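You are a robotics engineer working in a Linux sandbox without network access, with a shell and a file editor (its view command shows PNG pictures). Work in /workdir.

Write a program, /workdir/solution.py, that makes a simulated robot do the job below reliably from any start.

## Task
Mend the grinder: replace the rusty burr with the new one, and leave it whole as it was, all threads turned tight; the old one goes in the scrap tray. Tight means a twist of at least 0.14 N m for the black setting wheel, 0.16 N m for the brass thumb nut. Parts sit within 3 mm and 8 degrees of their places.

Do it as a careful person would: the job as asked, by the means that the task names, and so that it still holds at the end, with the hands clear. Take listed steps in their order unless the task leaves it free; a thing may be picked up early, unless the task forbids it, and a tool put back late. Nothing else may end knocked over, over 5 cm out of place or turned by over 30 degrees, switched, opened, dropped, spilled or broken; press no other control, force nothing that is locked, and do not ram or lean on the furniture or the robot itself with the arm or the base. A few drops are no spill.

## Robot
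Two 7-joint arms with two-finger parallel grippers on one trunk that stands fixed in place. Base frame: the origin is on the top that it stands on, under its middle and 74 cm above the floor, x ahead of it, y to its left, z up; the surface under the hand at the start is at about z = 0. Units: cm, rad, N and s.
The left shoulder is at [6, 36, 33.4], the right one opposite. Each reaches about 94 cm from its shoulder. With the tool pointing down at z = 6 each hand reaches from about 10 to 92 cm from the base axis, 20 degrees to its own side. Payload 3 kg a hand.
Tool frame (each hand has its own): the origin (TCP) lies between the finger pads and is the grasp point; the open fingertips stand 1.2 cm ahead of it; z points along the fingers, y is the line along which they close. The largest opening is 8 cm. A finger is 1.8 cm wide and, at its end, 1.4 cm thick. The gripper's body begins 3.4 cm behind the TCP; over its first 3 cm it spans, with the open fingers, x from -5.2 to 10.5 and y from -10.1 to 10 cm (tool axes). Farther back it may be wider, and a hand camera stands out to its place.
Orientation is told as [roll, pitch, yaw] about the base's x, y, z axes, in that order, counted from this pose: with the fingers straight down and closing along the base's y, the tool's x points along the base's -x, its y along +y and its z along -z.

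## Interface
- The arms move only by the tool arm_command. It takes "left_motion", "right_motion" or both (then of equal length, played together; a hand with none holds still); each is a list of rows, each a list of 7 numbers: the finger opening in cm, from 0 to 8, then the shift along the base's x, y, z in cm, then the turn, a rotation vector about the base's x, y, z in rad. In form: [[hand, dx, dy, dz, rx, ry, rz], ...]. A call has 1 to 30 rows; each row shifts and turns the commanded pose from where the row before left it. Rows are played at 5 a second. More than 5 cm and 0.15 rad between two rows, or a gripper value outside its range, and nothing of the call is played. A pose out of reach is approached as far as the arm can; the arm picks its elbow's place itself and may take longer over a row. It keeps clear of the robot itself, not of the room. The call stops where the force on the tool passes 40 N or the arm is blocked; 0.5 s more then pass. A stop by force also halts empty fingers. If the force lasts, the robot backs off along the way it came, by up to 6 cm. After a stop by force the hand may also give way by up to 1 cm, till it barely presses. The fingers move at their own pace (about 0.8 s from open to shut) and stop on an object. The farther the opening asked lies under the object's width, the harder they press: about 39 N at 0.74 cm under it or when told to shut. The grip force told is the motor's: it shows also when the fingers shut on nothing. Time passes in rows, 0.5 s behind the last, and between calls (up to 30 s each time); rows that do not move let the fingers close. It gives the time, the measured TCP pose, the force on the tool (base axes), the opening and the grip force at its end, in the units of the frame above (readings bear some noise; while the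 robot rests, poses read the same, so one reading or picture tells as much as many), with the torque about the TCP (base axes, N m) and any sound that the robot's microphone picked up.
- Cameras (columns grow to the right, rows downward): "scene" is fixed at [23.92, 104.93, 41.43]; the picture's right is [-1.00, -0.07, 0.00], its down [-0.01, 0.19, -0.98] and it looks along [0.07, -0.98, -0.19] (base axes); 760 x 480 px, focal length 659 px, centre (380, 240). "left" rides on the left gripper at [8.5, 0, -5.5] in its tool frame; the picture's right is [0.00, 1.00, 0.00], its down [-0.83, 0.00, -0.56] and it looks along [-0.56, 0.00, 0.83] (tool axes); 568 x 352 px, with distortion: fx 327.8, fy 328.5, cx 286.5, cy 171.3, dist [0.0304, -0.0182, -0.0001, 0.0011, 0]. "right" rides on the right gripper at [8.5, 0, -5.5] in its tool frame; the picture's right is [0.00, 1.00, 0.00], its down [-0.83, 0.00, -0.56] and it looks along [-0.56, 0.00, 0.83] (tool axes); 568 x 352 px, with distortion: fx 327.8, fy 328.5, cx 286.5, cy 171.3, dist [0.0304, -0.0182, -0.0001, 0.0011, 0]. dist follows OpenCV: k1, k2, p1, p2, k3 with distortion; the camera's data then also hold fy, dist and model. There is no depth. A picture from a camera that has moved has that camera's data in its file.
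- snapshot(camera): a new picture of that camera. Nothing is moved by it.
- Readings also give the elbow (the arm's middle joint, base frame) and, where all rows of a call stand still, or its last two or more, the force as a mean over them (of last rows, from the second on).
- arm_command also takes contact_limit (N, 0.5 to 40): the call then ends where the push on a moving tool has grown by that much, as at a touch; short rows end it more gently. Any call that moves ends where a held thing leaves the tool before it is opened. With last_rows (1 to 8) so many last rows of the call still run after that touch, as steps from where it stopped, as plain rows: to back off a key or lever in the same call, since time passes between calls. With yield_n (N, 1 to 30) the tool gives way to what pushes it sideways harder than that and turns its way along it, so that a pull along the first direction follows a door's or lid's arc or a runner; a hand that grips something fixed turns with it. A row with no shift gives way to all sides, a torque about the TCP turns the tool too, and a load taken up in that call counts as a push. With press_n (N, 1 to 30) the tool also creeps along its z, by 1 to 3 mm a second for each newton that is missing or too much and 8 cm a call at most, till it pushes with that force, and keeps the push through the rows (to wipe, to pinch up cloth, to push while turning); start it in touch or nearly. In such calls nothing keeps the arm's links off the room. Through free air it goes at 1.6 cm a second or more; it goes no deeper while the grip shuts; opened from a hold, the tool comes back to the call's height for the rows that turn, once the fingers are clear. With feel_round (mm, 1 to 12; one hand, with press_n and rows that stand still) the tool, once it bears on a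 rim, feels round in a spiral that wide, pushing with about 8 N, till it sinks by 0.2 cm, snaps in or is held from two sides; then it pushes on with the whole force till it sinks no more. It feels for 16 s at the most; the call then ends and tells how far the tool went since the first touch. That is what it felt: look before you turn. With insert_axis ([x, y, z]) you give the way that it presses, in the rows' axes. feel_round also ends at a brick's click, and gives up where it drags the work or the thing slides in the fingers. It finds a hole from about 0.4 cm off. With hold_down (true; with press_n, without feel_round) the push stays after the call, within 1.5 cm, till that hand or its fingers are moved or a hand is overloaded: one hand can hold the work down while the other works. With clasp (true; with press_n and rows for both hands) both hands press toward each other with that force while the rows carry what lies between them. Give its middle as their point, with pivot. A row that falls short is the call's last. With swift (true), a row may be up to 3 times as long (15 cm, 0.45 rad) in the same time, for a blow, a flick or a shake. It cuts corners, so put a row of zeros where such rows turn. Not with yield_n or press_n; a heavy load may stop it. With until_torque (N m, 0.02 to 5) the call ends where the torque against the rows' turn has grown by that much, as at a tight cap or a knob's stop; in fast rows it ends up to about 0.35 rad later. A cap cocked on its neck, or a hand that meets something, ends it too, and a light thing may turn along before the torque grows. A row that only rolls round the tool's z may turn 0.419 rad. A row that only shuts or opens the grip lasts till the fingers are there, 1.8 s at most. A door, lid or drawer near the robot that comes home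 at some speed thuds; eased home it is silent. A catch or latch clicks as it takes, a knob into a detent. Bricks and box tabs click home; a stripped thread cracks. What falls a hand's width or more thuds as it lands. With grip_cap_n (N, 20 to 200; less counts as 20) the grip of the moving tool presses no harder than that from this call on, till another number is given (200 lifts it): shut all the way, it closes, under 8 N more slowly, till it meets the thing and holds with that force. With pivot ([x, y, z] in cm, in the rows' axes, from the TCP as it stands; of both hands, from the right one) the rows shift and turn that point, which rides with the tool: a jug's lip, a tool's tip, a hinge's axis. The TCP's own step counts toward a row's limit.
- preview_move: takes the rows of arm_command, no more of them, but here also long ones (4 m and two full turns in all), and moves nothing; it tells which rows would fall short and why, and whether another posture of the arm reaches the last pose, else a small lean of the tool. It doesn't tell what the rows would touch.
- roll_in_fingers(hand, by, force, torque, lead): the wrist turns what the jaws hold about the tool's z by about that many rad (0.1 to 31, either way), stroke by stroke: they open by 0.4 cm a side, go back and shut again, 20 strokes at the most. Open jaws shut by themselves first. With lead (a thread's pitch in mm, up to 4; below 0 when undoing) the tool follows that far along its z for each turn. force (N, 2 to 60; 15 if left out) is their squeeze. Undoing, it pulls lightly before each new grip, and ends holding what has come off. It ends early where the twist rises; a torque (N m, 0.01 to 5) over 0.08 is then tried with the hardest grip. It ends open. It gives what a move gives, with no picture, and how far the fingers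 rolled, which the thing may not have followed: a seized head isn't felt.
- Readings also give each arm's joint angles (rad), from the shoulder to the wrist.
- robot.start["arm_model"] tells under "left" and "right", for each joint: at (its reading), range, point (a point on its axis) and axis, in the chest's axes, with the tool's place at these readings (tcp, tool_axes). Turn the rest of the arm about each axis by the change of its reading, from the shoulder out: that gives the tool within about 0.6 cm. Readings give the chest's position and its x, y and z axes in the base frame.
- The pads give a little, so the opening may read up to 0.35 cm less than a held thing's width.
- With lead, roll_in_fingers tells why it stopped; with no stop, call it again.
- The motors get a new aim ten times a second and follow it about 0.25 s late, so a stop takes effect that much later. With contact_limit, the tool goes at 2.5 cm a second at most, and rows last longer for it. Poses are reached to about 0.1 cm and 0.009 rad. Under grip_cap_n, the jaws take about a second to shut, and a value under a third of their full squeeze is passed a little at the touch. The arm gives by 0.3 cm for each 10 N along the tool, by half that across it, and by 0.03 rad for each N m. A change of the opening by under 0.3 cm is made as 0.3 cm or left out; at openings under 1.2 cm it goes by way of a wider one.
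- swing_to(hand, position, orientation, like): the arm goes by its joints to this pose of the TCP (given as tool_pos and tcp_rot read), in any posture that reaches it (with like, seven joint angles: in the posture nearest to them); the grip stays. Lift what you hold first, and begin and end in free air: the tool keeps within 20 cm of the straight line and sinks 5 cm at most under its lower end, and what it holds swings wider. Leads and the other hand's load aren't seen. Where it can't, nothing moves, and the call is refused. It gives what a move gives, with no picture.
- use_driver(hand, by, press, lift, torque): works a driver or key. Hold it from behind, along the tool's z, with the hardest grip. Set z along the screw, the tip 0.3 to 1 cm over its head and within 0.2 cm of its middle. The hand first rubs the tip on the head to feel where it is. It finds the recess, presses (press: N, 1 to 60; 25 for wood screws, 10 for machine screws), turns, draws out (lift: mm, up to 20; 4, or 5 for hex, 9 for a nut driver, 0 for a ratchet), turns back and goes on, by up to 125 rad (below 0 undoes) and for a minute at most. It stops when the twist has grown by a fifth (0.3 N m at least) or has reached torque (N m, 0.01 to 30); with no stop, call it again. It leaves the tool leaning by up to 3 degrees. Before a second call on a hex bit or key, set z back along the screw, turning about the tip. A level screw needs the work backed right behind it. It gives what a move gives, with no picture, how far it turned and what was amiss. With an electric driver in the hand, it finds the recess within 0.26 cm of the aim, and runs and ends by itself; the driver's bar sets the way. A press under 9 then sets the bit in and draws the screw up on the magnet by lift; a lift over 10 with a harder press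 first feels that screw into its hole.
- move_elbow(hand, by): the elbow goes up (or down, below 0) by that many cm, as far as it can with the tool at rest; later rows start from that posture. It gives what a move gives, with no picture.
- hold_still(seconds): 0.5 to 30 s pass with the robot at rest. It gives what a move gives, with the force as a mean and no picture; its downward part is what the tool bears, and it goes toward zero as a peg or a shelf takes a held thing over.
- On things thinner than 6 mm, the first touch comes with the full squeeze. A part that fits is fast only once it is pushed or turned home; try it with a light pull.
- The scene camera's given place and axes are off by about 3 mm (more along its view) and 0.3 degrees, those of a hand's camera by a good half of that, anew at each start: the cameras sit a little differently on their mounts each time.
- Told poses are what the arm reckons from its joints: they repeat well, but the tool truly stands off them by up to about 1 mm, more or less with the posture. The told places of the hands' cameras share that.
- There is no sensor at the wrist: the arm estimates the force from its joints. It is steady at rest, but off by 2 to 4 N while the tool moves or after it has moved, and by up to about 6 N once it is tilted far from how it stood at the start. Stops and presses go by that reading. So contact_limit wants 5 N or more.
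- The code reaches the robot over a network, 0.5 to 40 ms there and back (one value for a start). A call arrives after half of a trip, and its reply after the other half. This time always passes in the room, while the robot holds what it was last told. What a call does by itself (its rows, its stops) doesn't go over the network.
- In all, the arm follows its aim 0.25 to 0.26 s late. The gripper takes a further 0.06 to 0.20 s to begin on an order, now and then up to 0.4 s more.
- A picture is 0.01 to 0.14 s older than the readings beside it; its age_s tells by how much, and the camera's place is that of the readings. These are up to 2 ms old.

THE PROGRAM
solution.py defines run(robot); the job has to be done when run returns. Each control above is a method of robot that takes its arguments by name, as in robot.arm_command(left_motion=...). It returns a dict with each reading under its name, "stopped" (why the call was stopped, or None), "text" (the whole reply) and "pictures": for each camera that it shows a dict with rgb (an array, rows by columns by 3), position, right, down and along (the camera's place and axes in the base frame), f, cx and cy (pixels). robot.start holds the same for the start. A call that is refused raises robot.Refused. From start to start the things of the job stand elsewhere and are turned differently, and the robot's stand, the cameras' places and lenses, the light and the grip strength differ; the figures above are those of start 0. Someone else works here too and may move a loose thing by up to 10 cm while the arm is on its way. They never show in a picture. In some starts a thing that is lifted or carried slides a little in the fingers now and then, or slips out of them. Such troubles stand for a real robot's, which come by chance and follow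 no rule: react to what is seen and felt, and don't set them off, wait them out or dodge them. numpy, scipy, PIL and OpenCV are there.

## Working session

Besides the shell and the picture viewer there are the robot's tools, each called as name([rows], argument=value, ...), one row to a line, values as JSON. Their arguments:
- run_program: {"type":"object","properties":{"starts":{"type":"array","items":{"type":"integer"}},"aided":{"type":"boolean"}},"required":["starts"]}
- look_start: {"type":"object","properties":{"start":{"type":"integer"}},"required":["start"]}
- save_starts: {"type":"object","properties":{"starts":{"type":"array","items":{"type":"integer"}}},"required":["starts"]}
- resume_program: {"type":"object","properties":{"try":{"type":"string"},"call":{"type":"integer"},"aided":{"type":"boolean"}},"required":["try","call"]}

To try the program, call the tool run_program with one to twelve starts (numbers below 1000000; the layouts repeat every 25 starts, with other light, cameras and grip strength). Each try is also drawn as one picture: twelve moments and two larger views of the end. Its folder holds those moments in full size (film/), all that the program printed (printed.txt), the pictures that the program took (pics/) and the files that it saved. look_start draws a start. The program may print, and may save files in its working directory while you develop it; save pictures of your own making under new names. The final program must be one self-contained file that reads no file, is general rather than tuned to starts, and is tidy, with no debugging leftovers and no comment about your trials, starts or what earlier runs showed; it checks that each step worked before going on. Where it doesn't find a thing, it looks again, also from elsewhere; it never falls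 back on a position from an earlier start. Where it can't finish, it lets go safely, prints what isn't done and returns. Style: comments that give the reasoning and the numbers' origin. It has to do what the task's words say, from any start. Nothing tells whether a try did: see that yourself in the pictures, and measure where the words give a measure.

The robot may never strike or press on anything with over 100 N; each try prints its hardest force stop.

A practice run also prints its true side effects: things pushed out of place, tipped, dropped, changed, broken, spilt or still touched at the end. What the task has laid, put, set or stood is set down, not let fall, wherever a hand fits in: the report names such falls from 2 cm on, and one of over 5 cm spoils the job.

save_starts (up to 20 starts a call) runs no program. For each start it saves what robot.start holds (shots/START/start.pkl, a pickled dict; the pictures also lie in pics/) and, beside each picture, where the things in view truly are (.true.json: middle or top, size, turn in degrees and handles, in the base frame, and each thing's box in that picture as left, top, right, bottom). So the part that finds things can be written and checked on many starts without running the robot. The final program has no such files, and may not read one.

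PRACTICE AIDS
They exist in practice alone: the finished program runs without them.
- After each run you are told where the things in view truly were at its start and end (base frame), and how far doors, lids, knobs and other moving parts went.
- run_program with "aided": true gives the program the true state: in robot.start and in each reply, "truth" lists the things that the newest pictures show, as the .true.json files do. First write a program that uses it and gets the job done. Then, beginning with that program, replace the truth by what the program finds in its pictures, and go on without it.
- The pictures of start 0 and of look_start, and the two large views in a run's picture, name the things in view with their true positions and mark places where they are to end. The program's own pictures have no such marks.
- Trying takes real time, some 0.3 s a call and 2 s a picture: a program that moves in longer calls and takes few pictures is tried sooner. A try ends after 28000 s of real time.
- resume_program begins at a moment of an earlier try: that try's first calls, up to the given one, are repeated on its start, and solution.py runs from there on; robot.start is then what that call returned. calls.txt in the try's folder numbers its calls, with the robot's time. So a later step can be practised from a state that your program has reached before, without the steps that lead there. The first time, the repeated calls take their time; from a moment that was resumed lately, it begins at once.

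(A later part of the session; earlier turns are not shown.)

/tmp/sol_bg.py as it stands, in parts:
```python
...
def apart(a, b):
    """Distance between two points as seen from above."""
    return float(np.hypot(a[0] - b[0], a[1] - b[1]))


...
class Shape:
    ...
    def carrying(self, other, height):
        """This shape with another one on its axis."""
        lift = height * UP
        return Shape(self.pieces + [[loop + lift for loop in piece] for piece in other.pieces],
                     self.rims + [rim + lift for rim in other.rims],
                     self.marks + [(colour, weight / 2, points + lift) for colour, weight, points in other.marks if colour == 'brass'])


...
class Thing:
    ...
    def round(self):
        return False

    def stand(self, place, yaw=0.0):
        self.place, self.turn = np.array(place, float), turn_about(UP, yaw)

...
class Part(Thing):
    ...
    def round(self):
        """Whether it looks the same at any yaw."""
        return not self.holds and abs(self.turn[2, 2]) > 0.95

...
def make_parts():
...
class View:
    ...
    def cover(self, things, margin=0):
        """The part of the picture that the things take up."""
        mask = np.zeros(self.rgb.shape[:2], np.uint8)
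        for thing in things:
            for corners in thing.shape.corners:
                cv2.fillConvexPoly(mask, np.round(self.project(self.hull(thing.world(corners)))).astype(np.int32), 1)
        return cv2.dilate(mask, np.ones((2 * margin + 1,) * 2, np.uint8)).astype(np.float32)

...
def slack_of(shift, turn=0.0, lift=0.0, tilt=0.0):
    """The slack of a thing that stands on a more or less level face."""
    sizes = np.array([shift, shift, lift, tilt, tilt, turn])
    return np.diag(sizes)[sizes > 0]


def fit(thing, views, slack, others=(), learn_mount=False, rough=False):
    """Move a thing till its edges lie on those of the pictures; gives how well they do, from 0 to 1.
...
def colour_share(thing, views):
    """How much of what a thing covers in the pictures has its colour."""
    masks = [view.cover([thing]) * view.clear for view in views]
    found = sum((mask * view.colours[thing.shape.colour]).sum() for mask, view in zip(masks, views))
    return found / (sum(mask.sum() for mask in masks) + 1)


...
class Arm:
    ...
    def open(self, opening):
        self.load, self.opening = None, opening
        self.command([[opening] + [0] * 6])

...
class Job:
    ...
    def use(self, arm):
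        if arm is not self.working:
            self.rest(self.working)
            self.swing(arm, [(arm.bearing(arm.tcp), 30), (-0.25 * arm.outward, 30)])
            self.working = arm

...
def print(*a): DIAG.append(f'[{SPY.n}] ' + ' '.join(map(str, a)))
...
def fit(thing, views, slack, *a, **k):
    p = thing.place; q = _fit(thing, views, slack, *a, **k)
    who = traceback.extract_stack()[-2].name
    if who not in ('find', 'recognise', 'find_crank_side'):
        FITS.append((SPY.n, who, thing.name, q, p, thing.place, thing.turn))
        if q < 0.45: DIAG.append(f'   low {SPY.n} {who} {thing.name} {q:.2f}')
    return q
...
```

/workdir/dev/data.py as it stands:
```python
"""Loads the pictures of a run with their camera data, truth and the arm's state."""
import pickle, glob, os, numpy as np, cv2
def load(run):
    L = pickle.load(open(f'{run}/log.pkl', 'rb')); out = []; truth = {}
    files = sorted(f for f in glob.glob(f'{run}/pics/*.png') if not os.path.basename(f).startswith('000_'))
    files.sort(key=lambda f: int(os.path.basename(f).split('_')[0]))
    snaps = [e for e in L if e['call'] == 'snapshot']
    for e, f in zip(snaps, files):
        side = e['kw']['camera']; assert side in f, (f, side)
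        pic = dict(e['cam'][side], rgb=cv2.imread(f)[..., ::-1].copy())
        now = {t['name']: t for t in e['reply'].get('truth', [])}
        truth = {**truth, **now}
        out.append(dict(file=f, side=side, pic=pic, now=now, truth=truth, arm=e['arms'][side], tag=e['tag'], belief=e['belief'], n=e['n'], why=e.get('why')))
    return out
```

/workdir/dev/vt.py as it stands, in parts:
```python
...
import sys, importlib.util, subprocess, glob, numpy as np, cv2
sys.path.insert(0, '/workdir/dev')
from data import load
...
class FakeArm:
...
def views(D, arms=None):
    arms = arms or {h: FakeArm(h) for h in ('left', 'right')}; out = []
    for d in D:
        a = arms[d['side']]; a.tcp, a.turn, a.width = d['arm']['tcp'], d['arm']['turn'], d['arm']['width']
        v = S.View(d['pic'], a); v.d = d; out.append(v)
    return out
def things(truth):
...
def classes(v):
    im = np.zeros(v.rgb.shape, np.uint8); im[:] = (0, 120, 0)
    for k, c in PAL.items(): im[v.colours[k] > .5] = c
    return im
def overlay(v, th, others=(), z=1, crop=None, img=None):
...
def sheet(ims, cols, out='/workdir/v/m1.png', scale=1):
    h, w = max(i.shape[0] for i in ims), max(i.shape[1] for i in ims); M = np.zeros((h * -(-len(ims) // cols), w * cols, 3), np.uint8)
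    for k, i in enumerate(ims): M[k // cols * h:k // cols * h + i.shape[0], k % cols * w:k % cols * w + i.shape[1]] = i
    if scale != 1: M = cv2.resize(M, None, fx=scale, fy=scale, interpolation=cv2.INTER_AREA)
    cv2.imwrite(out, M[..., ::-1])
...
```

run_program(starts=[27,31,36,41], aided=true)

```text
start 27: the program ran to its end; ended at 655 s after 475 calls; force stops 0; side effects: none; picture: runs/026_start27/film.png
truly, at the start (base frame, cm): grinder body middle [29.0, -6.2, 8.3], turned -48.0 degrees; new burr middle [14.1, 4.2, 1.9], turned 8.0 degrees; brass hopper middle [29.0, -6.2, 10.0], turned -48.0 degrees; crank middle [31.4, -8.9, 16.3], turned -48.0 degrees; black setting wheel middle [29.0, -6.2, 13.7], turned -48.0 degrees; brass thumb nut middle [29.0, -6.2, 16.4], turned -48.0 degrees; scrap top [53.0, -26.3, 0.4], turned -16.0 degrees; coffee maker water tank middle [66.3, 24.2, 27.7], turned -135.0 degrees; capsule coffee maker middle [59.4, 31.1, 28.5], turned -135.0 degrees; spice grinder leaflet middle [54.1, 2.2, 13.3], turned -50.0 degrees; capsule coffee maker cord middle [78.0, 20.0, 18.9]; capsule coffee maker plug middle [83.0, 20.2, 27.5], turned -135.0 degrees; scrap tray middle [53.0, -26.3, 1.1], turned -16.0 degrees
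truly, at the end (base frame, cm): grinder body middle [29.0, -6.2, 8.3], turned -49.0 degrees; new burr middle [29.0, -6.1, 9.0], turned -57.0 degrees; brass hopper middle [28.9, -6.1, 10.0], turned -49.0 degrees; crank middle [19.0, -17.4, 1.9], turned -75.0 degrees; black setting wheel middle [29.0, -6.2, 13.7], turned -18.0 degrees; brass thumb nut middle [27.0, -23.0, 0.9], turned -12.0 degrees; rusty burr middle [53.0, -26.3, 1.7], turned -44.0 degrees; scrap top [53.0, -26.3, 0.4], turned -16.0 degrees; spice grinder leaflet middle [54.1, 2.2, 13.3], turned -50.0 degrees; spares board middle [13.7, 7.7, 0.5], turned -46.0 degrees; scrap tray middle [53.0, -26.3, 1.1], turned -16.0 degrees
STOPPED put on the crank: no hand can get at the crank

start 31: the program ran to its end; ended at 689 s after 537 calls; force stops 0; side effects: none; picture: runs/026_start31/film.png
truly, at the start (base frame, cm): grinder body middle [22.2, -8.8, 8.3], turned -36.0 degrees; new burr middle [13.3, 7.3, 1.9], turned -34.0 degrees; brass hopper middle [22.2, -8.8, 10.0], turned -36.0 degrees; crank middle [25.2, -10.9, 16.3], turned -36.0 degrees; black setting wheel middle [22.2, -8.8, 13.7], turned -36.0 degrees; brass thumb nut middle [22.2, -8.8, 16.4], turned -36.0 degrees; scrap top [53.5, -26.8, 0.4], turned -55.0 degrees; coffee maker water tank middle [66.3, 24.2, 27.7], turned -135.0 degrees; capsule coffee maker middle [59.4, 31.1, 28.5], turned -135.0 degrees; coffee maker lid middle [54.3, 36.2, 39.9], turned to -0.0 degrees (shut 0.0, open 85.0); spice grinder leaflet middle [54.2, 5.9, 13.3], turned -45.0 degrees; capsule coffee maker cord middle [78.0, 20.0, 18.9]
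truly, at the end (base frame, cm): grinder body middle [22.2, -8.8, 8.3], turned -36.0 degrees; new burr middle [22.1, -8.8, 9.0], turned -34.0 degrees; brass hopper middle [22.2, -8.8, 10.0], turned -35.0 degrees; crank middle [25.1, -10.9, 16.3], turned -36.0 degrees; black setting wheel middle [22.2, -8.8, 13.7], turned -176.0 degrees; brass thumb nut middle [22.2, -8.8, 16.4], turned 36.0 degrees; rusty burr middle [53.6, -26.9, 1.7], turned 171.0 degrees; scrap top [53.5, -26.8, 0.4], turned -55.0 degrees; spares board middle [13.3, 7.4, 0.5], turned -34.0 degrees; spice grinder leaflet middle [54.2, 5.9, 13.3], turned -45.0 degrees; scrap tray middle [53.5, -26.8, 1.1], turned -55.0 degrees
truly, parts that move: coffee maker lid turns from 0 (shut) to 85 (open) degrees: -0 at the start, -0 to -0 on the way, -0 at the end
DONE cpu 44

start 36: the program ran to its end; ended at 684 s after 539 calls; force stops 0; side effects: none; picture: runs/026_start36/film.png
truly, at the start (base frame, cm): grinder body middle [23.0, -11.8, 8.3], turned -81.0 degrees; new burr middle [15.7, 9.1, 1.9], turned -58.0 degrees; brass hopper middle [23.0, -11.8, 10.0], turned -81.0 degrees; crank middle [23.5, -15.4, 16.3], turned -81.0 degrees; black setting wheel middle [23.0, -11.8, 13.7], turned -81.0 degrees; brass thumb nut middle [23.0, -11.8, 16.4], turned -81.0 degrees; scrap top [52.9, -28.1, 0.4], turned -42.0 degrees; spice grinder leaflet middle [53.7, 3.9, 13.3], turned -46.0 degrees; coffee maker water tank middle [66.3, 24.2, 27.7], turned -135.0 degrees; capsule coffee maker middle [59.4, 31.1, 28.5], turned -135.0 degrees; capsule coffee maker socket switch middle [81.7, 17.8, 30.9], turned to 9.0 degrees (shut -9.0, open 9.0); scrap tray middle [52.9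, -28.1, 1.1], turned -42.0 degrees
truly, at the end (base frame, cm): grinder body middle [23.0, -11.8, 8.3], turned -82.0 degrees; new burr middle [23.0, -11.8, 9.0], turned -59.0 degrees; brass hopper middle [23.0, -11.8, 10.0], turned -81.0 degrees; crank middle [23.5, -15.4, 16.3], turned -82.0 degrees; black setting wheel middle [23.0, -11.8, 13.7], turned -169.0 degrees; brass thumb nut middle [23.0, -11.8, 16.4], turned -52.0 degrees; rusty burr middle [52.4, -27.8, 1.7], turned -177.0 degrees; scrap top [52.9, -28.1, 0.4], turned -42.0 degrees; spice grinder leaflet middle [53.7, 3.9, 13.3], turned -46.0 degrees; spares board middle [15.2, 10.7, 0.5], turned -34.0 degrees; scrap tray middle [52.9, -28.1, 1.1], turned -42.0 degrees
truly, parts that move: capsule coffee maker socket switch turns from -9 (shut) to 9 (open) degrees: 9 at the start, 9 to 9 on the way, 9 at the end; coffee maker lid turns from 0 (shut) to 85 (open) degrees: -0 at the start, -0 to -0 on the way, -0 at the end
DONE cpu 42

start 41: the program ran to its end; ended at 706 s after 512 calls; force stops 0; side effects: none; picture: runs/026_start41/film.png
truly, at the start (base frame, cm): grinder body middle [25.3, -4.8, 8.3], turned -85.0 degrees; new burr middle [16.0, 9.4, 1.9], turned -63.0 degrees; brass hopper middle [25.3, -4.8, 10.0], turned -85.0 degrees; crank middle [25.7, -8.4, 16.3], turned -85.0 degrees; black setting wheel middle [25.3, -4.8, 13.7], turned -85.0 degrees; brass thumb nut middle [25.3, -4.8, 16.4], turned -85.0 degrees; scrap top [52.2, -26.0, 0.4], turned -35.0 degrees; coffee maker water tank middle [66.3, 24.2, 27.7], turned -135.0 degrees; spice grinder leaflet middle [51.3, 4.4, 13.3], turned -38.0 degrees; capsule coffee maker middle [59.4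, 31.1, 28.5], turned -135.0 degrees; coffee maker lid middle [54.4, 36.2, 39.9], turned to -0.0 degrees (shut 0.0, open 85.0); capsule coffee maker cord middle [78.0, 20.0, 18.9]; capsule coffee maker plug middle [83.0, 20.2, 27.5], turned -135.0 degrees; scrap tray middle [52.2, -26.0, 1.1], turned -35.0 degrees
truly, at the end (base frame, cm): grinder body middle [25.4, -4.8, 8.3], turned -85.0 degrees; new burr middle [25.4, -4.8, 9.0], turned 11.0 degrees; brass hopper middle [25.4, -4.8, 10.0], turned -86.0 degrees; crank middle [25.6, -8.4, 16.3], turned -87.0 degrees; black setting wheel middle [25.4, -4.8, 13.7], turned 157.0 degrees; brass thumb nut middle [25.4, -4.8, 16.4], turned -115.0 degrees; rusty burr middle [51.9, -26.0, 1.7], turned -65.0 degrees; scrap top [52.2, -26.0, 0.4], turned -35.0 degrees; spares board middle [16.1, 9.4, 0.5], turned -63.0 degrees; spice grinder leaflet middle [51.3, 4.4, 13.3], turned -38.0 degrees
truly, parts that move: coffee maker lid turns from 0 (shut) to 85 (open) degrees: -0 at the start, -0 to -0 on the way, -0 at the end
DONE cpu 45
```

```bash
cd /workdir; for s in 27 31 36 41; do echo "== $s"; cut -c1-190 runs/026_start$s/diag.txt | head -60; done; cut -c1-260 /tmp/bg1.txt | head -50
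```

```text
== 27
[34] find the things ok t=49 call 34 l
[90] take off the thumb nut ok t=138 call 90 l
   call 107 take off the crank heard thud
   stop 107 take off the crank stopped in row 4 (left hand): the held thing left the tool; the commanded pose is now the 
[107] Trying again: the crank slipped out of the fingers.
   preview 118 take off the crank (row 10: the arm would meet the other arm; short by 0.2 cm and 0.14 ra
   recognise 124 crank q 0.63 views 2 at [ 13.7 -19.    1.1] tilt 90 yaw 16; true [12.5, -19.7, 1.3] 77 17.0
   low 132 see crank 0.45
[152] Trying again: the crank has been tipped up and needs a fresh look.
   recognise 167 crank q 0.52 views 2 at [ 17.3 -22.3   1.7] tilt 2 yaw -76; true [19.0, -17.4, 1.9] 2 -75.0
   recognise 188 crank q 0.80 views 2 at [ 19.4 -18.7   1.6] tilt 2 yaw -75; true [19.0, -17.4, 1.9] 2 -75.0
[188] take off the crank ok t=265 call 188 l
[238] take off the setting wheel ok t=354 call 238 l
[261] take off the hopper ok t=383 call 261 l
[285] put the rusty burr in the tray ok t=413 call 285 l
   stop 307 put on the new burr stopped in row 1 (left hand): the held thing left the tool; the commanded pose is now the 
[307] Trying again: the new burr slipped out of the fingers.
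   recognise 325 new burr q 0.88 views 2 at [14.2  4.4  2. ] tilt 0 yaw 5; true [14.2, 4.4, 1.9] 0 24.0
[355] put on the new burr ok t=508 call 355 l
[387] put on the hopper ok t=543 call 387 l
[469] setting wheel: 4.4 turns, twists [0.32 0.25]
[471] put on the setting wheel tight ok t=652 call 471 l
[475] STOPPED put on the crank: no hand can get at the crank
== 31
[35] find the things ok t=49 call 35 l
[92] take off the thumb nut ok t=135 call 92 l
[116] take off the crank ok t=165 call 116 l
   call 157 take off the setting wheel heard thud
   stop 157 take off the setting wheel stopped in row 6 (left hand): the held thing left the tool; the commanded pose is now the 
[157] Trying again: the setting wheel slipped out of the fingers.
   recognise 172 setting wheel q 0.79 views 2 at [ 42.3 -15.5   0.6] tilt 0 yaw -2; true [42.3, -15.6, 0.6] 0 -177.0
[172] take off the setting wheel ok t=247 call 172 l
[195] take off the hopper ok t=278 call 195 l
   stop 209 put the rusty burr in the tray stopped in row 10 (left hand): the held thing left the tool; the commanded pose is now the
[209] Trying again: the rusty burr slipped out of the fingers.
   recognise 224 rusty burr q 0.69 views 2 at [22.3 -8.8  8.1] tilt 180 yaw -180; true [22.2, -8.8, 9.0] 0 -36.0
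[232] Trying again: the fingers met something on their way to the rusty burr.
[258] put the rusty burr in the tray ok t=350 call 258 l
[292] put on the new burr ok t=389 call 292 l
[324] put on the hopper ok t=426 call 324 l
[401] setting wheel: 4.1 turns, twists [0.13 0.22 0.23]
[403] put on the setting wheel tight ok t=525 call 403 l
   stop 430 put on the crank stopped in row 2 (left hand): it sank and bears again, or is held from two sides; the comm
[433] put on the crank ok t=563 call 433 l
[527] thumb nut: 6.2 turns, twists [0.24 0.06 0.35 0.15 0.31]
[529] put on the thumb nut tight ok t=682 call 529 l
[537] hopper: 0.15 high, 1.3 deg
[537] crank: -0.01 high, -0.2 deg
[537] thumb nut: 0.01 high, 0.0 deg
[537] check the work ok t=689 call 537 l
[537] DONE cpu 44
== 36
[34] find the things ok t=50 call 34 l
[88] take off the thumb nut ok t=136 call 88 l
[111] take off the crank ok t=163 call 111 l
[160] take off the setting wheel ok t=238 call 160 l
[183] take off the hopper ok t=270 call 183 l
[207] put the rusty burr in the tray ok t=302 call 207 l
[239] put on the new burr ok t=339 call 239 l
[268] put on the hopper ok t=376 call 268 l
   stop 280 put on the setting wheel tight stopped in row 1 (left hand): the held thing left the tool; the commanded pose is now the 
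[280] Trying again: the setting wheel slipped out of the fingers.
   recognise 297 setting wheel q 0.92 views 2 at [29.   3.1  0.6] tilt 0 yaw -1; true [29.1, 3.1, 0.6] 0 -154.0
[384] setting wheel: 4.4 turns, twists [ 0.33  0.21  0.08  0.19 -0.08  0.24]
[386] put on the setting wheel tight ok t=509 call 386 l
[414] put on the crank ok t=539 call 414 l
[529] thumb nut: 6.5 turns, twists [ 0.18  0.2   0.27  0.18  0.17 -0.05  0.21  0.21  0.12  0.24  0.06  0.25]
[531] put on the thumb nut tight ok t=677 call 531 l
[539] hopper: -0.01 high, 0.1 deg
[539] crank: -0.09 high, -0.4 deg
[539] thumb nut: -0.01 high, 0.0 deg
[539] check the work ok t=684 call 539 l
[539] DONE cpu 42
== 41
[34] find the things ok t=49 call 34 l
[88] take off the thumb nut ok t=136 call 88 l
[112] take off the crank ok t=166 call 112 l
[160] take off the setting wheel ok t=238 call 160 l
[183] take off the hopper ok t=268 call 183 l
[207] put the rusty burr in the tray ok t=297 call 207 l
[256] put on the new burr ok t=376 call 256 r
[299] put on the hopper ok t=438 call 299 l
[385] setting wheel: 4.1 turns, twists [0.38 0.26]
[387] put on the setting wheel tight ok t=550 call 387 l
   stop 417 put on the crank stopped in row 2 (left hand): it sank and bears again, or is held from two sides; the comm
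[420] put on the crank ok t=589 call 420 l
[502] thumb nut: 6.1 turns, twists [0.5  0.42]
[504] put on the thumb nut tight ok t=699 call 504 l
[512] hopper: 0.09 high, -0.5 deg
[512] crank: -0.03 high, -0.5 deg
[512] thumb nut: 0.01 high, 0.0 deg
[512] check the work ok t=706 call 512 l
[512] DONE cpu 45
25 rrrrrrrrrrrr WHOLE [506] DONE cpu 45 t 655 calls 506 retries 2 [('hopper', [8, 9], 83)]
26 llllllllllll WHOLE [493] DONE cpu 48 t 635 calls 493 retries 3 [('thumb n', [37, -29], 90), ('setting', [12, -15], 0)]
27 llllllllllll WHOLE [583] DONE cpu 89 t 709 calls 583 retries 5 [('hopper', [39, -25], 0), ('crank', [13, -13], 90), ('crank', [18, -23], 90)]
28 llllllllllll WHOLE [645] DONE cpu 105 t 759 calls 645 retries 8 [('crank', [24, -20], 90), ('setting', [35, -10], 0), ('hopper', [38, -28], 83), ('hopper', [46, -13], 0), ('hopper', [33, -29], 83)]
29 llllllllll not whole [422] STOPPED put on the thumb nut tight: no hand can get at the thumb nut t 524 calls 422 retries 3 [('thumb n', [34, -21], 0), ('setting', [27, -25], 0), ('thumb n', [7, -18], 0)]
30 rrrrrrrrrrrr WHOLE [526] DONE cpu 95 t 669 calls 526 retries 4 [('thumb n', [26, 20], 0), ('hopper', [31, -2], 0), ('setting', [15, 2], 90), ('setting', [21, 0], 0)]
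31 llllllllllll WHOLE [783] DONE cpu 159 t 933 calls 783 retries 10 [('new bur', [25, 16], 90), ('new bur', [25, -21], 0), ('hopper', [14, -22], 180), ('hopper', [32, 23], 180), ('hopper', [31, 1], 83)]
32 rrrrrrlrrrrr WHOLE [630] DONE cpu 78 t 756 calls 630 retries 7 [('crank', [31, -7], 90), ('setting', [34, 20], 0), ('setting', [37, 16], 0), ('thumb n', [28, 6], 0), ('thumb n', [26, -6], 90)]
33 llllll not whole [223] STOPPED put on the new burr: no hand can get at the new burr t 296 calls 223 retries 1 [('new bur', [-5, 11], 180)]
34 lllllrrlllll WHOLE [647] DONE cpu 70 t 781 calls 647 retries 6 [('crank', [32, -29], 2), ('rusty b', [43, -6], 120)]
35 rrrrrrlrrrrr WHOLE [596] DONE cpu 67 t 731 calls 596 retries 5 [('crank', [27, -1], 90), ('hopper', [24, -12], 0), ('rusty b', [10, 7], 90)]
36 llllllllllll WHOLE [597] DONE cpu 97 t 729 calls 597 retries 5 [('setting', [34, -4], 90), ('crank', [40, -23], 2)]
37 rrrrr not whole [206] STOPPED put the rusty burr in the tray: no hand can get at the rusty burr t 280 calls 206 retries 1 [('rusty b', [4, 13], 180)]
38 rrrrrrlrrrrr WHOLE [677] DONE cpu 183 t 809 calls 677 retries 8 [('crank', [37, 9], 90), ('rusty b', [21, -13], 90), ('setting', [26, 24], 90), ('setting', [27, 19], 0)]
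39 lllllrrlllll WHOLE [629] DONE cpu 71 t 790 calls 629 retries 5 [('setting', [24, 13], 0), ('rusty b', [44, -22], 90), ('new bur', [29, 6], 0)]
40 lllllrrll not whole [1024] STOPPED put on the crank: the crank did not get there in 12 tries t 1131 calls 1024 retries 14 [('crank', [32, -40], 90), ('setting', [45, -16], 90), ('setting', [42, -11], 90), ('crank', [37, -34], 2), ('crank', [37, -32], 90)]
41 llllllrlllll WHOLE [774] DONE cpu 122 t 901 calls 774 retries 10 [('setting', [38, -7], 90), ('rusty b', [40, -30], 120), ('rusty b', [35, -37], 120), ('hopper', [41, -9], 83), ('hopper', [34, -32], 0)]
42 rrrrrrrrrrrr WHOLE [676] DONE cpu 110 t 800 calls 676 retries 8 [('hopper', [35, -14], 180), ('rusty b', [22, -29], 120), ('rusty b', [27, -34], 0), ('new bur', [33, 44], 0), ('new bur', [22, 27], 90)]
43 llllllllllll WHOLE [555] DONE cpu 91 t 703 calls 555 retries 4 [('setting', [39, -33], 0), ('setting', [39, -34], 90)]
44 rrrrrrlrrrrr WHOLE [526] DONE cpu 53 t 671 calls 526 retries 2 [('hopper', [19, -12], 0), ('rusty b', [33, 23], 0)]
45 llllllllllll WHOLE [445] DONE cpu 35 t 584 calls 445 retries 0 []
46 llllllllllll WHOLE [445] DONE cpu 54 t 582 calls 445 retries 0 []
49 lllllrllllll WHOLE [809] DONE cpu 109 t 950 calls 809 retries 7 [('setting', [19, -11], 90), ('rusty b', [41, -12], 0), ('new bur', [7, -14], 90)]
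25 rrrrrrlrrrrr WHOLE [551] DONE cpu 43 t 710 calls 551 retries 3 [('new bur', [61, 39], 90), ('thumb n', [34, 8], 0)]
26 llll not whole [558] STOPPED take off the hopper: the hopper did not get there in 12 tries t 589 calls 558 retries 15 [('crank', [38, -13], 90), ('hopper', [13, -12], 180), ('hopper', [12, -11], 180)]
27 lllll not whole [254] STOPPED put the rusty burr in the tray: no hand can get at the rusty burr t 323 calls 254 retries 3 [('crank', [9, -17], 90), ('rusty b', [41, -9], 120)]
28 llllllllllll WHOLE [445] DONE cpu 32 t 585 calls 445 retries 0 []
29 lllllllll not whole [417] STOPPED put on the crank: no hand can get at the crank t 522 calls 417 retries 3 [('setting', [37, -6], 90), ('setting', [25, 1], 0), ('crank', [37, -23], 2)]
30 rrrrrrrrrrrr WHOLE [542] DONE cpu 80 t 682 calls 542 retries 3 [('setting', [35, -2], 90), ('crank', [22, 8], 2)]
31 llllll not whole [365] STOPPED put on the new burr: no hand can get at the new burr t 422 calls 365 retries 6 [('hopper', [32, -1], 0), ('rusty b', [46, -39], 120), ('new bur', [5, 17], 120), ('new bur', [1, 16], 90)]
32 rrrrrrlrrr not whole [872] STOPPED put on the thumb nut tight: the thumb nut did not get there in 12 tries t 1041 calls 872 retries 15 [('setting', [32, 13], 90), ('setting', [38, 17], 0), ('thumb n', [33, 3], 180)]
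33 llllll not whole [233] STOPPED put on the new burr: no hand can get at the new burr t 311 calls 233 retries 1 [('new bur', [29, -1], 120)]
34 llllllllll not whole [761] STOPPED put on the thumb nut tight: the thumb nut did not get there in 12 tries t 922 calls 761 retries 13 [('thumb n', [47, -16], 180)]
35 rrrrrrlrrrrr WHOLE [506] DONE cpu 50 t 657 calls 506 retries 2 [('crank', [21, 6], 90)]
36 llllllllllll WHOLE [443] DONE cpu 34 t 588 calls 443 retries 0 []
37 rrrrrrlrrrrr WHOLE [698] DONE cpu 180 t 840 calls 698 retries 7 [('new bur', [24, 44], 120), ('new bur', [40, 25], 120), ('new bur', [28, -8], 0), ('crank', [14, -10], 90)]
38 rrrrrrlrrrrr WHOLE [510] DONE cpu 58 t 660 calls 510 retries 4 [('setting', [39, 5], 0), ('hopper', [36, -1], 83)]
39 lllllrrlllll WHOLE [800] DONE cpu 144 t 938 calls 800 retries 8 [('setting', [25, 14], 90), ('rusty b', [64, -39], 0), ('thumb n', [35, -37], 90)]
40 lllllrrlll not whole [701] STOPPED put on the thumb nut tight: the thumb nut did not get there in 12 tries t 808 calls 701 retries 14 [('thumb n', [41, -24], 90), ('thumb n', [27, -2], 180)]
41 llllllrlllll WHOLE [651] DONE cpu 72 t 790 calls 651 retries 5 [('thumb n', [12, -21], 0), ('setting', [40, -13], 90), ('setting', [38, -7], 0)]
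42 rrrrrrrrrrrr WHOLE [472] DONE cpu 30 t 610 calls 472 retries 1 [('rusty b', [45, -42], 0)]
43 llllllllllll WHOLE [636] DONE cpu 111 t 792 calls 636 retries 4 [('hopper', [13, -17], 83)]
44 rrrrrrlrrrrr WHOLE [540] DONE cpu 43 t 689 calls 540 retries 4 [('setting', [24, -7], 0), ('hopper', [38, 25], 0), ('setting', [20, 5], 90)]
45 llllllllllll WHOLE [451] DONE cpu 25 t 599 calls 451 retries 1 [('thumb n', [35, -20], 0)]
46 llllllll not whole [263] STOPPED put on the setting wheel tight: no hand can get at the setting wheel t 340 calls 263 retries 1 [('setting', [10, -8], 0)]
49 llllllllllll WHOLE [590] DONE cpu 46 t 726 calls 590 retries 1 [('hopper', [40, -39], 0)]
```

```bash
cd /workdir; cat > /tmp/t4.py <<'EOF'
import pickle, numpy as np
np.set_printoptions(precision=2,suppress=True,linewidth=200)
L=pickle.load(open('runs/026_start36/log.pkl','rb')); last=None
for e in L:
    t={t['name']:t for t in e['reply'].get('truth',[])}
    b=t.get('spares board')
    if b and e['call']=='snapshot' and (b['centre'],b['yaw'])!=last: print('board',e['n'],e['tag'],e['why'][-3:],b['centre'],b['yaw'],t.get('new burr',{}).get('centre')); last=(b['centre'],b['yaw'])
for e in L[207:226]:
    a=e['arms']['left']; print(e['n'],e['call'],e['why'][-4:-1],a['tcp'],'yaw %.2f lean %.2f w %.2f'%(a['yaw'],a['lean'],a['width']),e['reply'].get('left_ft_force'),e['reply'].get('left_elbow'),(e['reply'].get('stopped') or '')[:40])
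F=pickle.load(open('runs/026_start31/fits.pkl','rb'))
for f in F:
    if 200<f[0]<245: print(f[0],f[1],f[2],'%.2f'%f[3],f[4],f[5])
for s in (27,31,36,41):
    F=pickle.load(open(f'runs/026_start{s}/fits.pkl','rb')); q={}
    for f in F: q.setdefault((f[1],f[2]),[]).append(f[3])
    print(s,{k[0][:5]+' '+k[1][:7]:round(float(min(v)),2) for k,v in q.items()})
EOF
python3 /tmp/t4.py | cut -c1-420
```

```text
board 9 find the things ['run', 'survey', 'look'] [15.2, 10.7, 0.5] -34.0 [15.7, 9.1, 1.9]
208 arm_command ['take', 'reach_for', 'open'] [ 52.36 -27.72   8.51] yaw -3.09 lean 0.55 w 4.26 [1.2, 0.1, -0.5] [25.09, 11.7, 43.8] 
209 preview_move ['reach_for', 'travel_to_best', 'travel'] [ 52.36 -27.72   8.47] yaw -3.09 lean 0.55 w 4.97 None None 
210 arm_command ['travel_to_best', 'travel', 'play'] [ 52.36 -27.72   8.47] yaw -3.09 lean 0.55 w 4.97 [1.8, 0.5, -0.8] [24.1, 13.39, 48.5] 
211 arm_command ['travel_to_best', 'travel', 'play'] [ 52.38 -27.72  17.5 ] yaw -0.79 lean 0.77 w 4.97 [1.1, -1.4, -2.0] [9.01, 29.71, 65.31] 
212 arm_command ['travel_to_best', 'travel', 'play'] [15.76  9.21 17.51] yaw -0.79 lean 0.77 w 4.97 [-0.5, -0.1, 0.5] [14.31, 23.71, 62.5] 
213 preview_move ['take', 'reach_for', 'travel_to_best'] [15.79  9.22  8.38] yaw -0.79 lean 0.77 w 4.97 None None 
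214 snapshot ['take', 'reach_for', 'see'] [15.79  9.22  8.38] yaw -0.79 lean 0.77 w 4.97 None None 
215 arm_command ['reach_for', 'move', 'play'] [15.79  9.22  8.38] yaw -0.79 lean 0.77 w 4.97 [-0.3, -0.1, -0.6] [14.2, 23.72, 62.48] 
216 arm_command ['reach_for', 'move', 'play'] [15.71  9.12  8.43] yaw -0.79 lean 0.77 w 4.97 [0.8, 0.3, -0.7] [17.69, 19.7, 59.2] 
217 snapshot ['take', 'reach_for', 'see'] [15.71  9.14  2.44] yaw -0.79 lean 0.77 w 4.97 None None 
218 arm_command ['settle', 'move', 'play'] [15.71  9.14  2.44] yaw -0.79 lean 0.77 w 4.97 [0.8, 0.1, -0.8] [17.69, 19.7, 59.2] 
219 arm_command ['shift', 'move', 'play'] [15.71  9.14  2.45] yaw -0.79 lean 0.77 w 4.97 [0.3, 0.1, -0.8] [17.68, 19.81, 59.21] 
220 arm_command ['shift', 'move', 'play'] [15.8   9.14  2.57] yaw -0.79 lean 0.77 w 4.97 [0.0, -0.5, -0.5] [17.8, 19.7, 59.09] 
221 arm_command ['bring', 'take', 'grip'] [15.81  9.04  2.44] yaw -0.79 lean 0.77 w 4.97 [0.2, -0.4, -0.4] [17.8, 19.7, 59.09] 
222 arm_command ['shift', 'move', 'play'] [15.82  9.04  2.44] yaw -0.79 lean 0.77 w 3.34 [0.2, 0.0, -1.3] [16.1, 21.7, 60.97] 
223 preview_move ['put_on_shaft', 'travel_to_best', 'travel'] [15.75  9.03  5.44] yaw -0.79 lean 0.77 w 3.34 None None 
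224 arm_command ['travel_to_best', 'travel', 'play'] [15.75  9.03  5.44] yaw -0.79 lean 0.77 w 3.34 [0.3, -0.5, -1.0] [7.8, 30.79, 65.58] 
225 arm_command ['travel_to_best', 'travel', 'play'] [15.77  9.12 19.72] yaw -0.79 lean 0.77 w 3.34 [-1.0, -0.3, -2.0] [17.99, 17.21, 57.2] 
226 preview_move ['bring', 'put_on_shaft', 'travel_to_best'] [ 22.96 -11.88  19.72] yaw -0.79 lean 0.77 w 3.34 None None 
201 see grinder 0.72 [22.23 -8.75  0.  ] [22.28 -8.79  0.  ]
204 see grinder 0.72 [22.28 -8.79  0.  ] [22.32 -8.74  0.  ]
212 is_on_shaft rusty burr 0.60 [22.32 -8.74  7.7 ] [22.29 -8.83  7.8 ]
230 see rusty burr 0.80 [22.26 -8.8   9.49] [22.32 -8.87  9.49]
235 is_on_shaft rusty burr 0.66 [22.32 -8.74  7.7 ] [22.27 -8.86  7.8 ]
240 see grinder 0.75 [22.32 -8.74  0.  ] [22.26 -8.83  0.  ]
243 see grinder 0.66 [22.26 -8.83  0.  ] [22.26 -8.85  0.  ]
27 {'calib grinder': 0.66, 'see grinder': 0.59, 'see thumb n': 0.62, 'see crank': 0.45, 'see setting': 0.66, 'see hopper': 0.55, 'see scrap t': 0.77, 'see rusty b': 0.66, 'see new bur': 0.54, 'see_l new bur': 0.65, 'see_l hopper': 0.58, 'see_l setting': 0.68}
31 {'calib grinder': 0.65, 'see grinder': 0.56, 'see thumb n': 0.54, 'see crank': 0.59, 'see hopper': 0.57, 'is_on rusty b': 0.6, 'see rusty b': 0.71, 'see scrap t': 0.77, 'see new bur': 0.54, 'see_l new bur': 0.76, 'see_l hopper': 0.61, 'see setting': 0.66, 'see_l setting': 0.72, 'see_l crank': 0.48, 'see_l thumb n': 0.72, 'check grinder': 0.65, 'check hopper': 0.64, 'check crank': 0.62, 'check thumb n': 0.58}
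36 {'calib grinder': 0.66, 'see grinder': 0.58, 'see thumb n': 0.65, 'see crank': 0.54, 'see setting': 0.67, 'see hopper': 0.61, 'see scrap t': 0.78, 'see rusty b': 0.72, 'see new bur': 0.49, 'see_l new bur': 0.64, 'see_l hopper': 0.6, 'see_l setting': 0.71, 'see_l crank': 0.59, 'see_l thumb n': 0.76, 'check grinder': 0.68, 'check hopper': 0.68, 'check crank': 0.68, 'check thumb n': 0.59}
41 {'calib grinder': 0.67, 'see grinder': 0.6, 'see thumb n': 0.54, 'see crank': 0.65, 'see setting': 0.68, 'see hopper': 0.56, 'see scrap t': 0.73, 'see rusty b': 0.75, 'see new bur': 0.49, 'see_l new bur': 0.62, 'see_l hopper': 0.59, 'see_l setting': 0.59, 'see_l crank': 0.61, 'see_l thumb n': 0.74, 'check grinder': 0.69, 'check hopper': 0.69, 'check crank': 0.64, 'check thumb n': 0.56}
```

```bash
cd /workdir; cat > /tmp/t5.py <<'EOF'
import pickle, numpy as np
np.set_printoptions(precision=2,suppress=True,linewidth=200)
for s in (36,31,41):
    L=pickle.load(open(f'runs/026_start{s}/log.pkl','rb'))
    for tag in ('put on the setting wheel tight','put on the thumb nut tight'):
        E=[e for e in L if e['tag']==tag and 'twist' in e['why']]; print(s,tag)
        rows=[]
        for g,r,o in zip(E[::3],E[1::3],E[2::3]):
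            m=lambda e:e['reply']['left_moment'][2]
            rows.append([g['arms']['left']['yaw'],m(g),m(r),m(o),m(r)-m(o),r['reply']['left_grasp_force'],g['reply']['left_width'],r['reply']['left_width']])
        print(np.array(rows).T[:,-16:])
EOF
python3 /tmp/t5.py | cut -c1-200
```

```text
36 put on the setting wheel tight
[[ 0.49  0.49  0.49 -1.23 -2.43  0.49 -0.71 -1.91 -3.11  0.49 -0.71 -1.91 -2.16 -2.41 -2.66 -2.91]
 [-0.07 -0.02  0.1   0.11  0.03 -0.02  0.06  0.06 -0.03  0.01  0.08  0.09  0.04  0.12 -0.01  0.02]
 [ 0.09  0.1   0.13  0.    0.11  0.08  0.06 -0.05  0.07  0.19  0.31  0.23  0.17  0.18 -0.04  0.32]
 [ 0.09  0.17  0.11  0.03  0.06  0.08  0.05 -0.01  0.07  0.08 -0.02  0.02  0.09 -0.01  0.04  0.08]
 [ 0.   -0.07  0.02 -0.03  0.05  0.    0.01 -0.04  0.    0.11  0.33  0.21  0.08  0.19 -0.08  0.24]
 [29.2  29.5  27.7  28.8  29.4  29.1  29.4  29.3  29.4  27.4  29.3  32.1  26.1  32.7  25.7  32.1 ]
 [ 3.06  3.13  3.09  3.06  3.06  3.06  3.06  3.06  3.06  3.08  3.06  3.06  3.15  3.06  3.13  3.06]
 [ 3.06  3.13  3.06  3.06  3.06  3.06  3.06  3.06  3.06  3.06  3.06  3.15  3.06  3.15  3.06  3.13]]
36 put on the thumb nut tight
[[-1.91 -3.11  0.49 -0.71 -1.91 -3.11 -3.36 -3.61 -3.86 -4.11  0.49  0.24 -0.01 -0.26 -0.51 -0.76]
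 [-0.03  0.1   0.15  0.11  0.11  0.09  0.06 -0.07  0.03  0.04  0.   -0.08  0.05  0.02  0.07  0.08]
 [ 0.12 -0.01  0.13  0.15  0.18  0.23  0.2   0.21  0.17 -0.02  0.15  0.27  0.14  0.29  0.17  0.24]
 [ 0.1   0.01  0.12  0.1   0.    0.03 -0.07  0.03  0.    0.03 -0.06  0.06  0.02  0.05  0.11 -0.01]
 [ 0.02 -0.02  0.01  0.05  0.18  0.2   0.27  0.18  0.17 -0.05  0.21  0.21  0.12  0.24  0.06  0.25]
 [36.9  37.4  37.5  37.9  36.8  36.9  36.5  36.9  36.8  37.   37.3  36.6  36.9  36.9  37.2  36.6 ]
 [ 2.44  2.44  2.42  2.42  2.42  2.43  2.41  2.43  2.42  2.43  2.43  2.41  2.42  2.42  2.42  2.43]
 [ 2.44  2.44  2.42  2.42  2.44  2.41  2.44  2.43  2.44  2.43  2.41  2.43  2.43  2.43  2.44  2.43]]
31 put on the setting wheel tight
[[ 0.49  0.49  0.49  0.49 -1.22 -2.42  0.49 -0.71 -1.91 -3.11  0.49 -0.71 -0.96]
 [ 0.1  -0.04 -0.07 -0.05 -0.04  0.13 -0.16 -0.02  0.09  0.02  0.05 -0.13 -0.11]
 [-0.1  -0.01  0.09 -0.07  0.07  0.03 -0.04  0.06  0.    0.03  0.02  0.11  0.11]
 [-0.07  0.01  0.08 -0.05  0.14  0.01 -0.02  0.09  0.02  0.01 -0.11 -0.11 -0.12]
 [-0.03 -0.02  0.01 -0.02 -0.07  0.02 -0.02 -0.03 -0.02  0.02  0.13  0.22  0.23]
 [25.7  25.5  29.   25.7  25.9  29.3  28.5  25.4  25.7  25.4  24.6  22.5  24.3 ]
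 [ 3.1   3.12  3.08  3.15  3.15  3.12  3.12  3.12  3.12  3.12  3.12  3.12  3.05]
 [ 3.1   3.12  3.08  3.15  3.15  3.12  3.12  3.12  3.12  3.12  3.12  3.05  3.15]]
31 put on the thumb nut tight
[[ 0.49  0.49  0.49  0.49  0.49  0.49 -0.71 -1.91 -3.11  0.49 -0.71 -1.91 -3.11 -3.36 -3.61 -3.86]
 [ 0.05  0.07  0.   -0.14 -0.07  0.05  0.    0.   -0.14 -0.12  0.02  0.08 -0.08  0.03  0.03  0.21]
 [-0.07  0.01 -0.07 -0.11 -0.03 -0.02 -0.01 -0.16 -0.04  0.03  0.11  0.19  0.13  0.4   0.35  0.33]
 [-0.01  0.   -0.09 -0.11 -0.02 -0.02  0.02 -0.12 -0.02  0.01  0.06 -0.05  0.07  0.05  0.2   0.02]
 [-0.06  0.01  0.02  0.   -0.01  0.   -0.03 -0.04 -0.02  0.02  0.05  0.24  0.06  0.35  0.15  0.31]
 [43.3  43.6  42.8  43.2  42.9  43.5  43.7  42.7  42.8  42.6  42.9  42.9  42.6  42.9  43.2  42.9 ]
 [ 2.4   2.42  2.4   2.42  2.42  2.42  2.42  2.42  2.42  2.4   2.4   2.4   2.42  2.4   2.4   2.42]
 [ 2.4   2.42  2.4   2.42  2.42  2.42  2.42  2.42  2.42  2.4   2.4   2.45  2.4   2.42  2.45  2.4 ]]
41 put on the setting wheel tight
[[ 0.59  0.59  0.59  0.34  0.09  0.59  0.59 -0.61 -1.81 -3.01  0.59 -0.61 -1.81 -3.01  0.59]
 [-0.04  0.02 -0.07  0.05  0.05 -0.04  0.04 -0.03  0.01  0.1  -0.1  -0.02 -0.02  0.05 -0.05]
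 [ 0.    0.13  0.05  0.01  0.03 -0.03 -0.05 -0.02  0.11 -0.06 -0.02 -0.03  0.01  0.3   0.24]
 [ 0.03 -0.06  0.06  0.05  0.    0.01 -0.04  0.    0.08  0.   -0.01 -0.02 -0.04 -0.08 -0.02]
 [-0.03  0.19 -0.01 -0.04  0.03 -0.04 -0.01 -0.02  0.03 -0.06 -0.01 -0.01  0.05  0.38  0.26]
 [24.9  27.2  27.6  27.6  27.9  27.5  28.2  28.4  28.   27.4  27.   25.4  27.6  30.7  29.4 ]
 [ 3.1   3.15  3.05  3.05  3.05  3.15  3.08  3.05  3.08  3.08  3.1   3.1   3.05  3.08  3.08]
 [ 3.05  3.15  3.05  3.05  3.05  3.15  3.08  3.05  3.08  3.08  3.1   3.08  3.05  3.12  3.15]]
41 put on the thumb nut tight
[[ 0.59  0.59  0.59  0.59  0.59  0.59  0.59 -0.61 -1.81 -3.01  0.59 -0.61 -1.81 -3.01]
 [ 0.06  0.06 -0.01  0.1  -0.05 -0.08  0.   -0.04  0.01  0.01 -0.12 -0.03  0.06 -0.04]
 [ 0.09  0.02  0.04  0.02  0.01 -0.04  0.   -0.02 -0.01 -0.07 -0.06  0.12  0.39  0.38]
 [ 0.07  0.04 -0.01  0.03 -0.01 -0.07 -0.02  0.01  0.   -0.04 -0.04  0.08 -0.11 -0.04]
 [ 0.02 -0.02  0.05 -0.01  0.02  0.03  0.02 -0.03 -0.01 -0.03 -0.02  0.04  0.5   0.42]
 [39.9  40.2  39.8  39.6  39.8  40.   40.2  40.   39.8  39.8  40.1  39.8  40.5  39.7 ]
 [ 2.42  2.42  2.42  2.42  2.4   2.45  2.42  2.42  2.42  2.42  2.4   2.4   2.4   2.4 ]
 [ 2.42  2.42  2.42  2.42  2.4   2.42  2.42  2.42  2.42  2.42  2.4   2.4   2.42  2.45]]
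```

```bash
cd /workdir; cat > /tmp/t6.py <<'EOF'
import sys; sys.path.insert(0,'/workdir/dev')
from vt import *
order=['rusty burr','hopper','setting wheel','crank','thumb nut']; R={}; ims=[]
for run in sorted(glob.glob('/workdir/runs/026_*')):
    D=load(run); V=views(D)
    for d,v in zip(D,V):
        v.mount[:]=D[-1]['belief'] and d['arm']['mount']
        g=d['belief']['grinder']
        if g[0] is None or S.apart(d['arm']['tcp'],g[0])>2 or d['arm']['load'] or d['arm']['tcp'][2]<20 or 'find' in d['tag'] or 'check' in d['tag']: continue
        T=things(d['truth']); P={p.name:p for p in S.make_parts()}
        on=[k for k in P if k in T and S.apart(T[k].place,g[0])<.5 and T[k].place[2]>7]
        lv=max([order.index(k.replace('new','rusty')) for k in on],default=-1)
        for k,present in ((order[lv],1),(order[lv+1] if lv<4 else None,0)):
            if k is None or (present and lv<0): continue
            G=S.Thing('g',S.BODY,g[0],g[1])
            for q in on:
                if q!=k: G.shape=G.shape.carrying(P[q].shape,P[q].seat)
            p=P[k]; p.stand(G.place+(p.seat+p.entry)*S.UP,G.yaw)
            e=S.fit(p,[v],S.slack_of(.15,0. if p.round else .3,.3),[G]); c=S.colour_share(p,[v])
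            R.setdefault((k,present),[]).append('%.2f/%.2f'%(e,c))
            if k=='rusty burr' and 'is_on_shaft' in d['why']: ims+=[overlay(v,p,z=3,crop=200),overlay(v,p,z=3,crop=200,img=classes(v))]
for k in sorted(R): print(k,R[k])
sheet(ims,4)
EOF
python3 /tmp/t6.py | cut -c1-250
```

```text
('crank', 0) ['0.19/0.36', '0.26/0.34', '0.23/0.70', '0.19/0.69']
('crank', 1) ['0.62/0.46', '0.64/0.46', '0.63/0.47', '0.64/0.48']
('hopper', 0) ['0.26/0.00', '0.31/0.00', '0.30/0.00', '0.32/0.00', '0.19/0.00', '0.24/0.00', '0.20/0.00']
('hopper', 1) ['0.67/0.62', '0.65/0.55', '0.68/0.57', '0.70/0.56']
('rusty burr', 1) ['0.55/0.03', '0.57/0.15', '0.60/0.20', '0.67/0.36', '0.59/0.21', '0.61/0.13', '0.58/0.16']
('setting wheel', 0) ['0.25/0.04', '0.31/0.01', '0.27/0.05', '0.25/0.06']
('setting wheel', 1) ['0.68/0.83', '0.67/0.81', '0.66/0.81', '0.68/0.79']
('thumb nut', 0) ['0.43/0.00', '0.43/0.00', '0.43/0.00', '0.41/0.00']
('thumb nut', 1) ['0.57/0.75', '0.60/0.76', '0.54/0.76', '0.57/0.74']
```

View /workdir/v/m1.png

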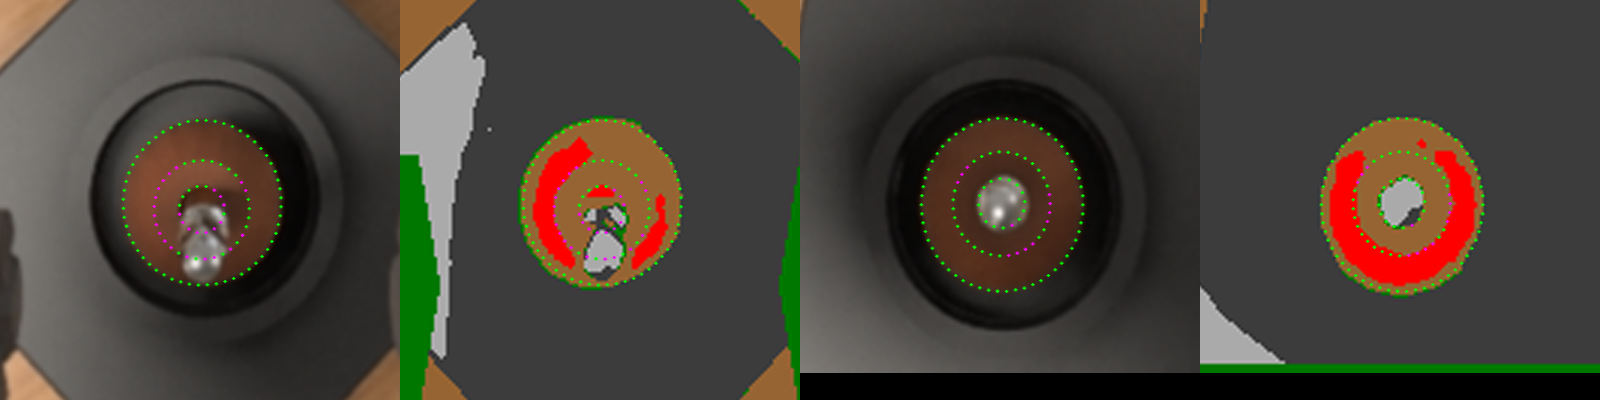

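```bash
cd /workdir; cat > /tmp/t7.py <<'EOF'
import sys; sys.path.insert(0,'/workdir/dev')
from vt import *
import matplotlib; matplotlib.use('Agg'); import matplotlib.pyplot as plt
EOF
python3 /tmp/t7.py 2>&1 | tail -1; cat > /tmp/t7.py <<'EOF'
import sys; sys.path.insert(0,'/workdir/dev')
from vt import *
Rr=[];W=[]; ims=[]
for run in sorted(glob.glob('/workdir/runs/026_*')+glob.glob('/workdir/runs/025_*')):
    D=load(run); arms={h: FakeArm(h) for h in ('left','right')}; views(D[:4],arms)
    idx=[i for i,d in enumerate(D) if 'rusty burr' in d['now'] and ('rusty' in d['tag'] or 'search' in d['why'])]
    for v in views([D[i] for i in idx],arms):
        d=v.d; p=things(d['truth'])['rusty burr']; m=cv2.erode(v.cover([p])*v.clear,np.ones((5,5)))>0
        if m.sum()<50: continue
        rgb=cv2.GaussianBlur(v.rgb,(0,0),1.0); t=-np.diff(np.log(rgb+6),axis=2)-arms[d['side']].cast
        m&=(t[...,0]>.15); w=cv2.erode(v.colours['wood'],np.ones((15,15)))>0
        if m.sum()>30: Rr.append(t[m][np.random.randint(m.sum(),size=200)])
        if w.sum()>100: W.append(t[w][np.random.randint(w.sum(),size=400)])
Rr=np.vstack(Rr);W=np.vstack(W)
for n,X in (('rust',Rr),('wood',W)):
    print(n,'warm',np.percentile(X[:,0],[1,10,50,90,99,99.9]),'yellow',np.percentile(X[:,1],[1,10,50,90,99]),'diff',np.percentile(X[:,0]-X[:,1],[1,10,50,90,99,99.9]))
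for a,b in ((.52,-9),(.35,.08),(.35,.12),(.4,.05),(.3,.1),(.4,.1)):
    print(a,b,[(((X[:,0]>a)&(X[:,0]-X[:,1]>b))|(X[:,0]>.52)).mean().round(4) for X in (Rr,W)])
# the empty seat
for run in ('026_start27','026_start36','026_start41'):
    D=load('/workdir/runs/'+run); V=views(D)
    for d,v in zip(D,V):
        if 'new burr' not in d['tag'] or d['arm']['load']: continue
        v.mount[:]=d['arm']['mount']; g=d['belief']['grinder']; G=S.Thing('g',S.BODY,g[0],g[1]); p=S.make_parts()[-1]; p.stand(G.place+7.7*S.UP)
        e=S.fit(p,[v],S.slack_of(.15,0,.3),[G])
        if e>0: print(run,d['n'],d['arm']['tcp'],'%.2f'%e); ims.append(overlay(v,p,z=3,crop=150))
sheet(ims[:8],4)
EOF
python3 /tmp/t7.py | cut -c1-250
```

```text
ModuleNotFoundError: No module named 'matplotlib'
rust warm [0.17 0.32 0.47 0.55 0.67 0.86] yellow [0.01 0.18 0.32 0.42 1.06] diff [-0.69  0.07  0.16  0.22  0.4   0.62]
wood warm [0.21 0.28 0.33 0.37 0.43 0.5 ] yellow [0.23 0.3  0.41 0.49 0.56] diff [-0.19 -0.14 -0.08 -0.    0.05  0.18]
0.52 -9 [np.float64(0.192), np.float64(0.0)]
0.35 0.08 [np.float64(0.8413), np.float64(0.0076)]
0.35 0.12 [np.float64(0.8231), np.float64(0.0073)]
0.4 0.05 [np.float64(0.7919), np.float64(0.0074)]
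0.3 0.1 [np.float64(0.8641), np.float64(0.0074)]
0.4 0.1 [np.float64(0.7872), np.float64(0.0073)]Traceback (most recent call last):
  File "/tmp/t7.py", line 27, in <module>
    sheet(ims[:8],4)
    ~~~~~^^^^^^^^^^^
  File "/workdir/dev/vt.py", line 45, in sheet
    h, w = max(i.shape[0] for i in ims), max(i.shape[1] for i in ims); M = np.zeros((h * -(-len(ims) // cols), w * cols, 3), np.uint8)
           ~~~^^^^^^^^^^^^^^^^^^^^^^^^^
ValueError: max() iterable argument is empty
```

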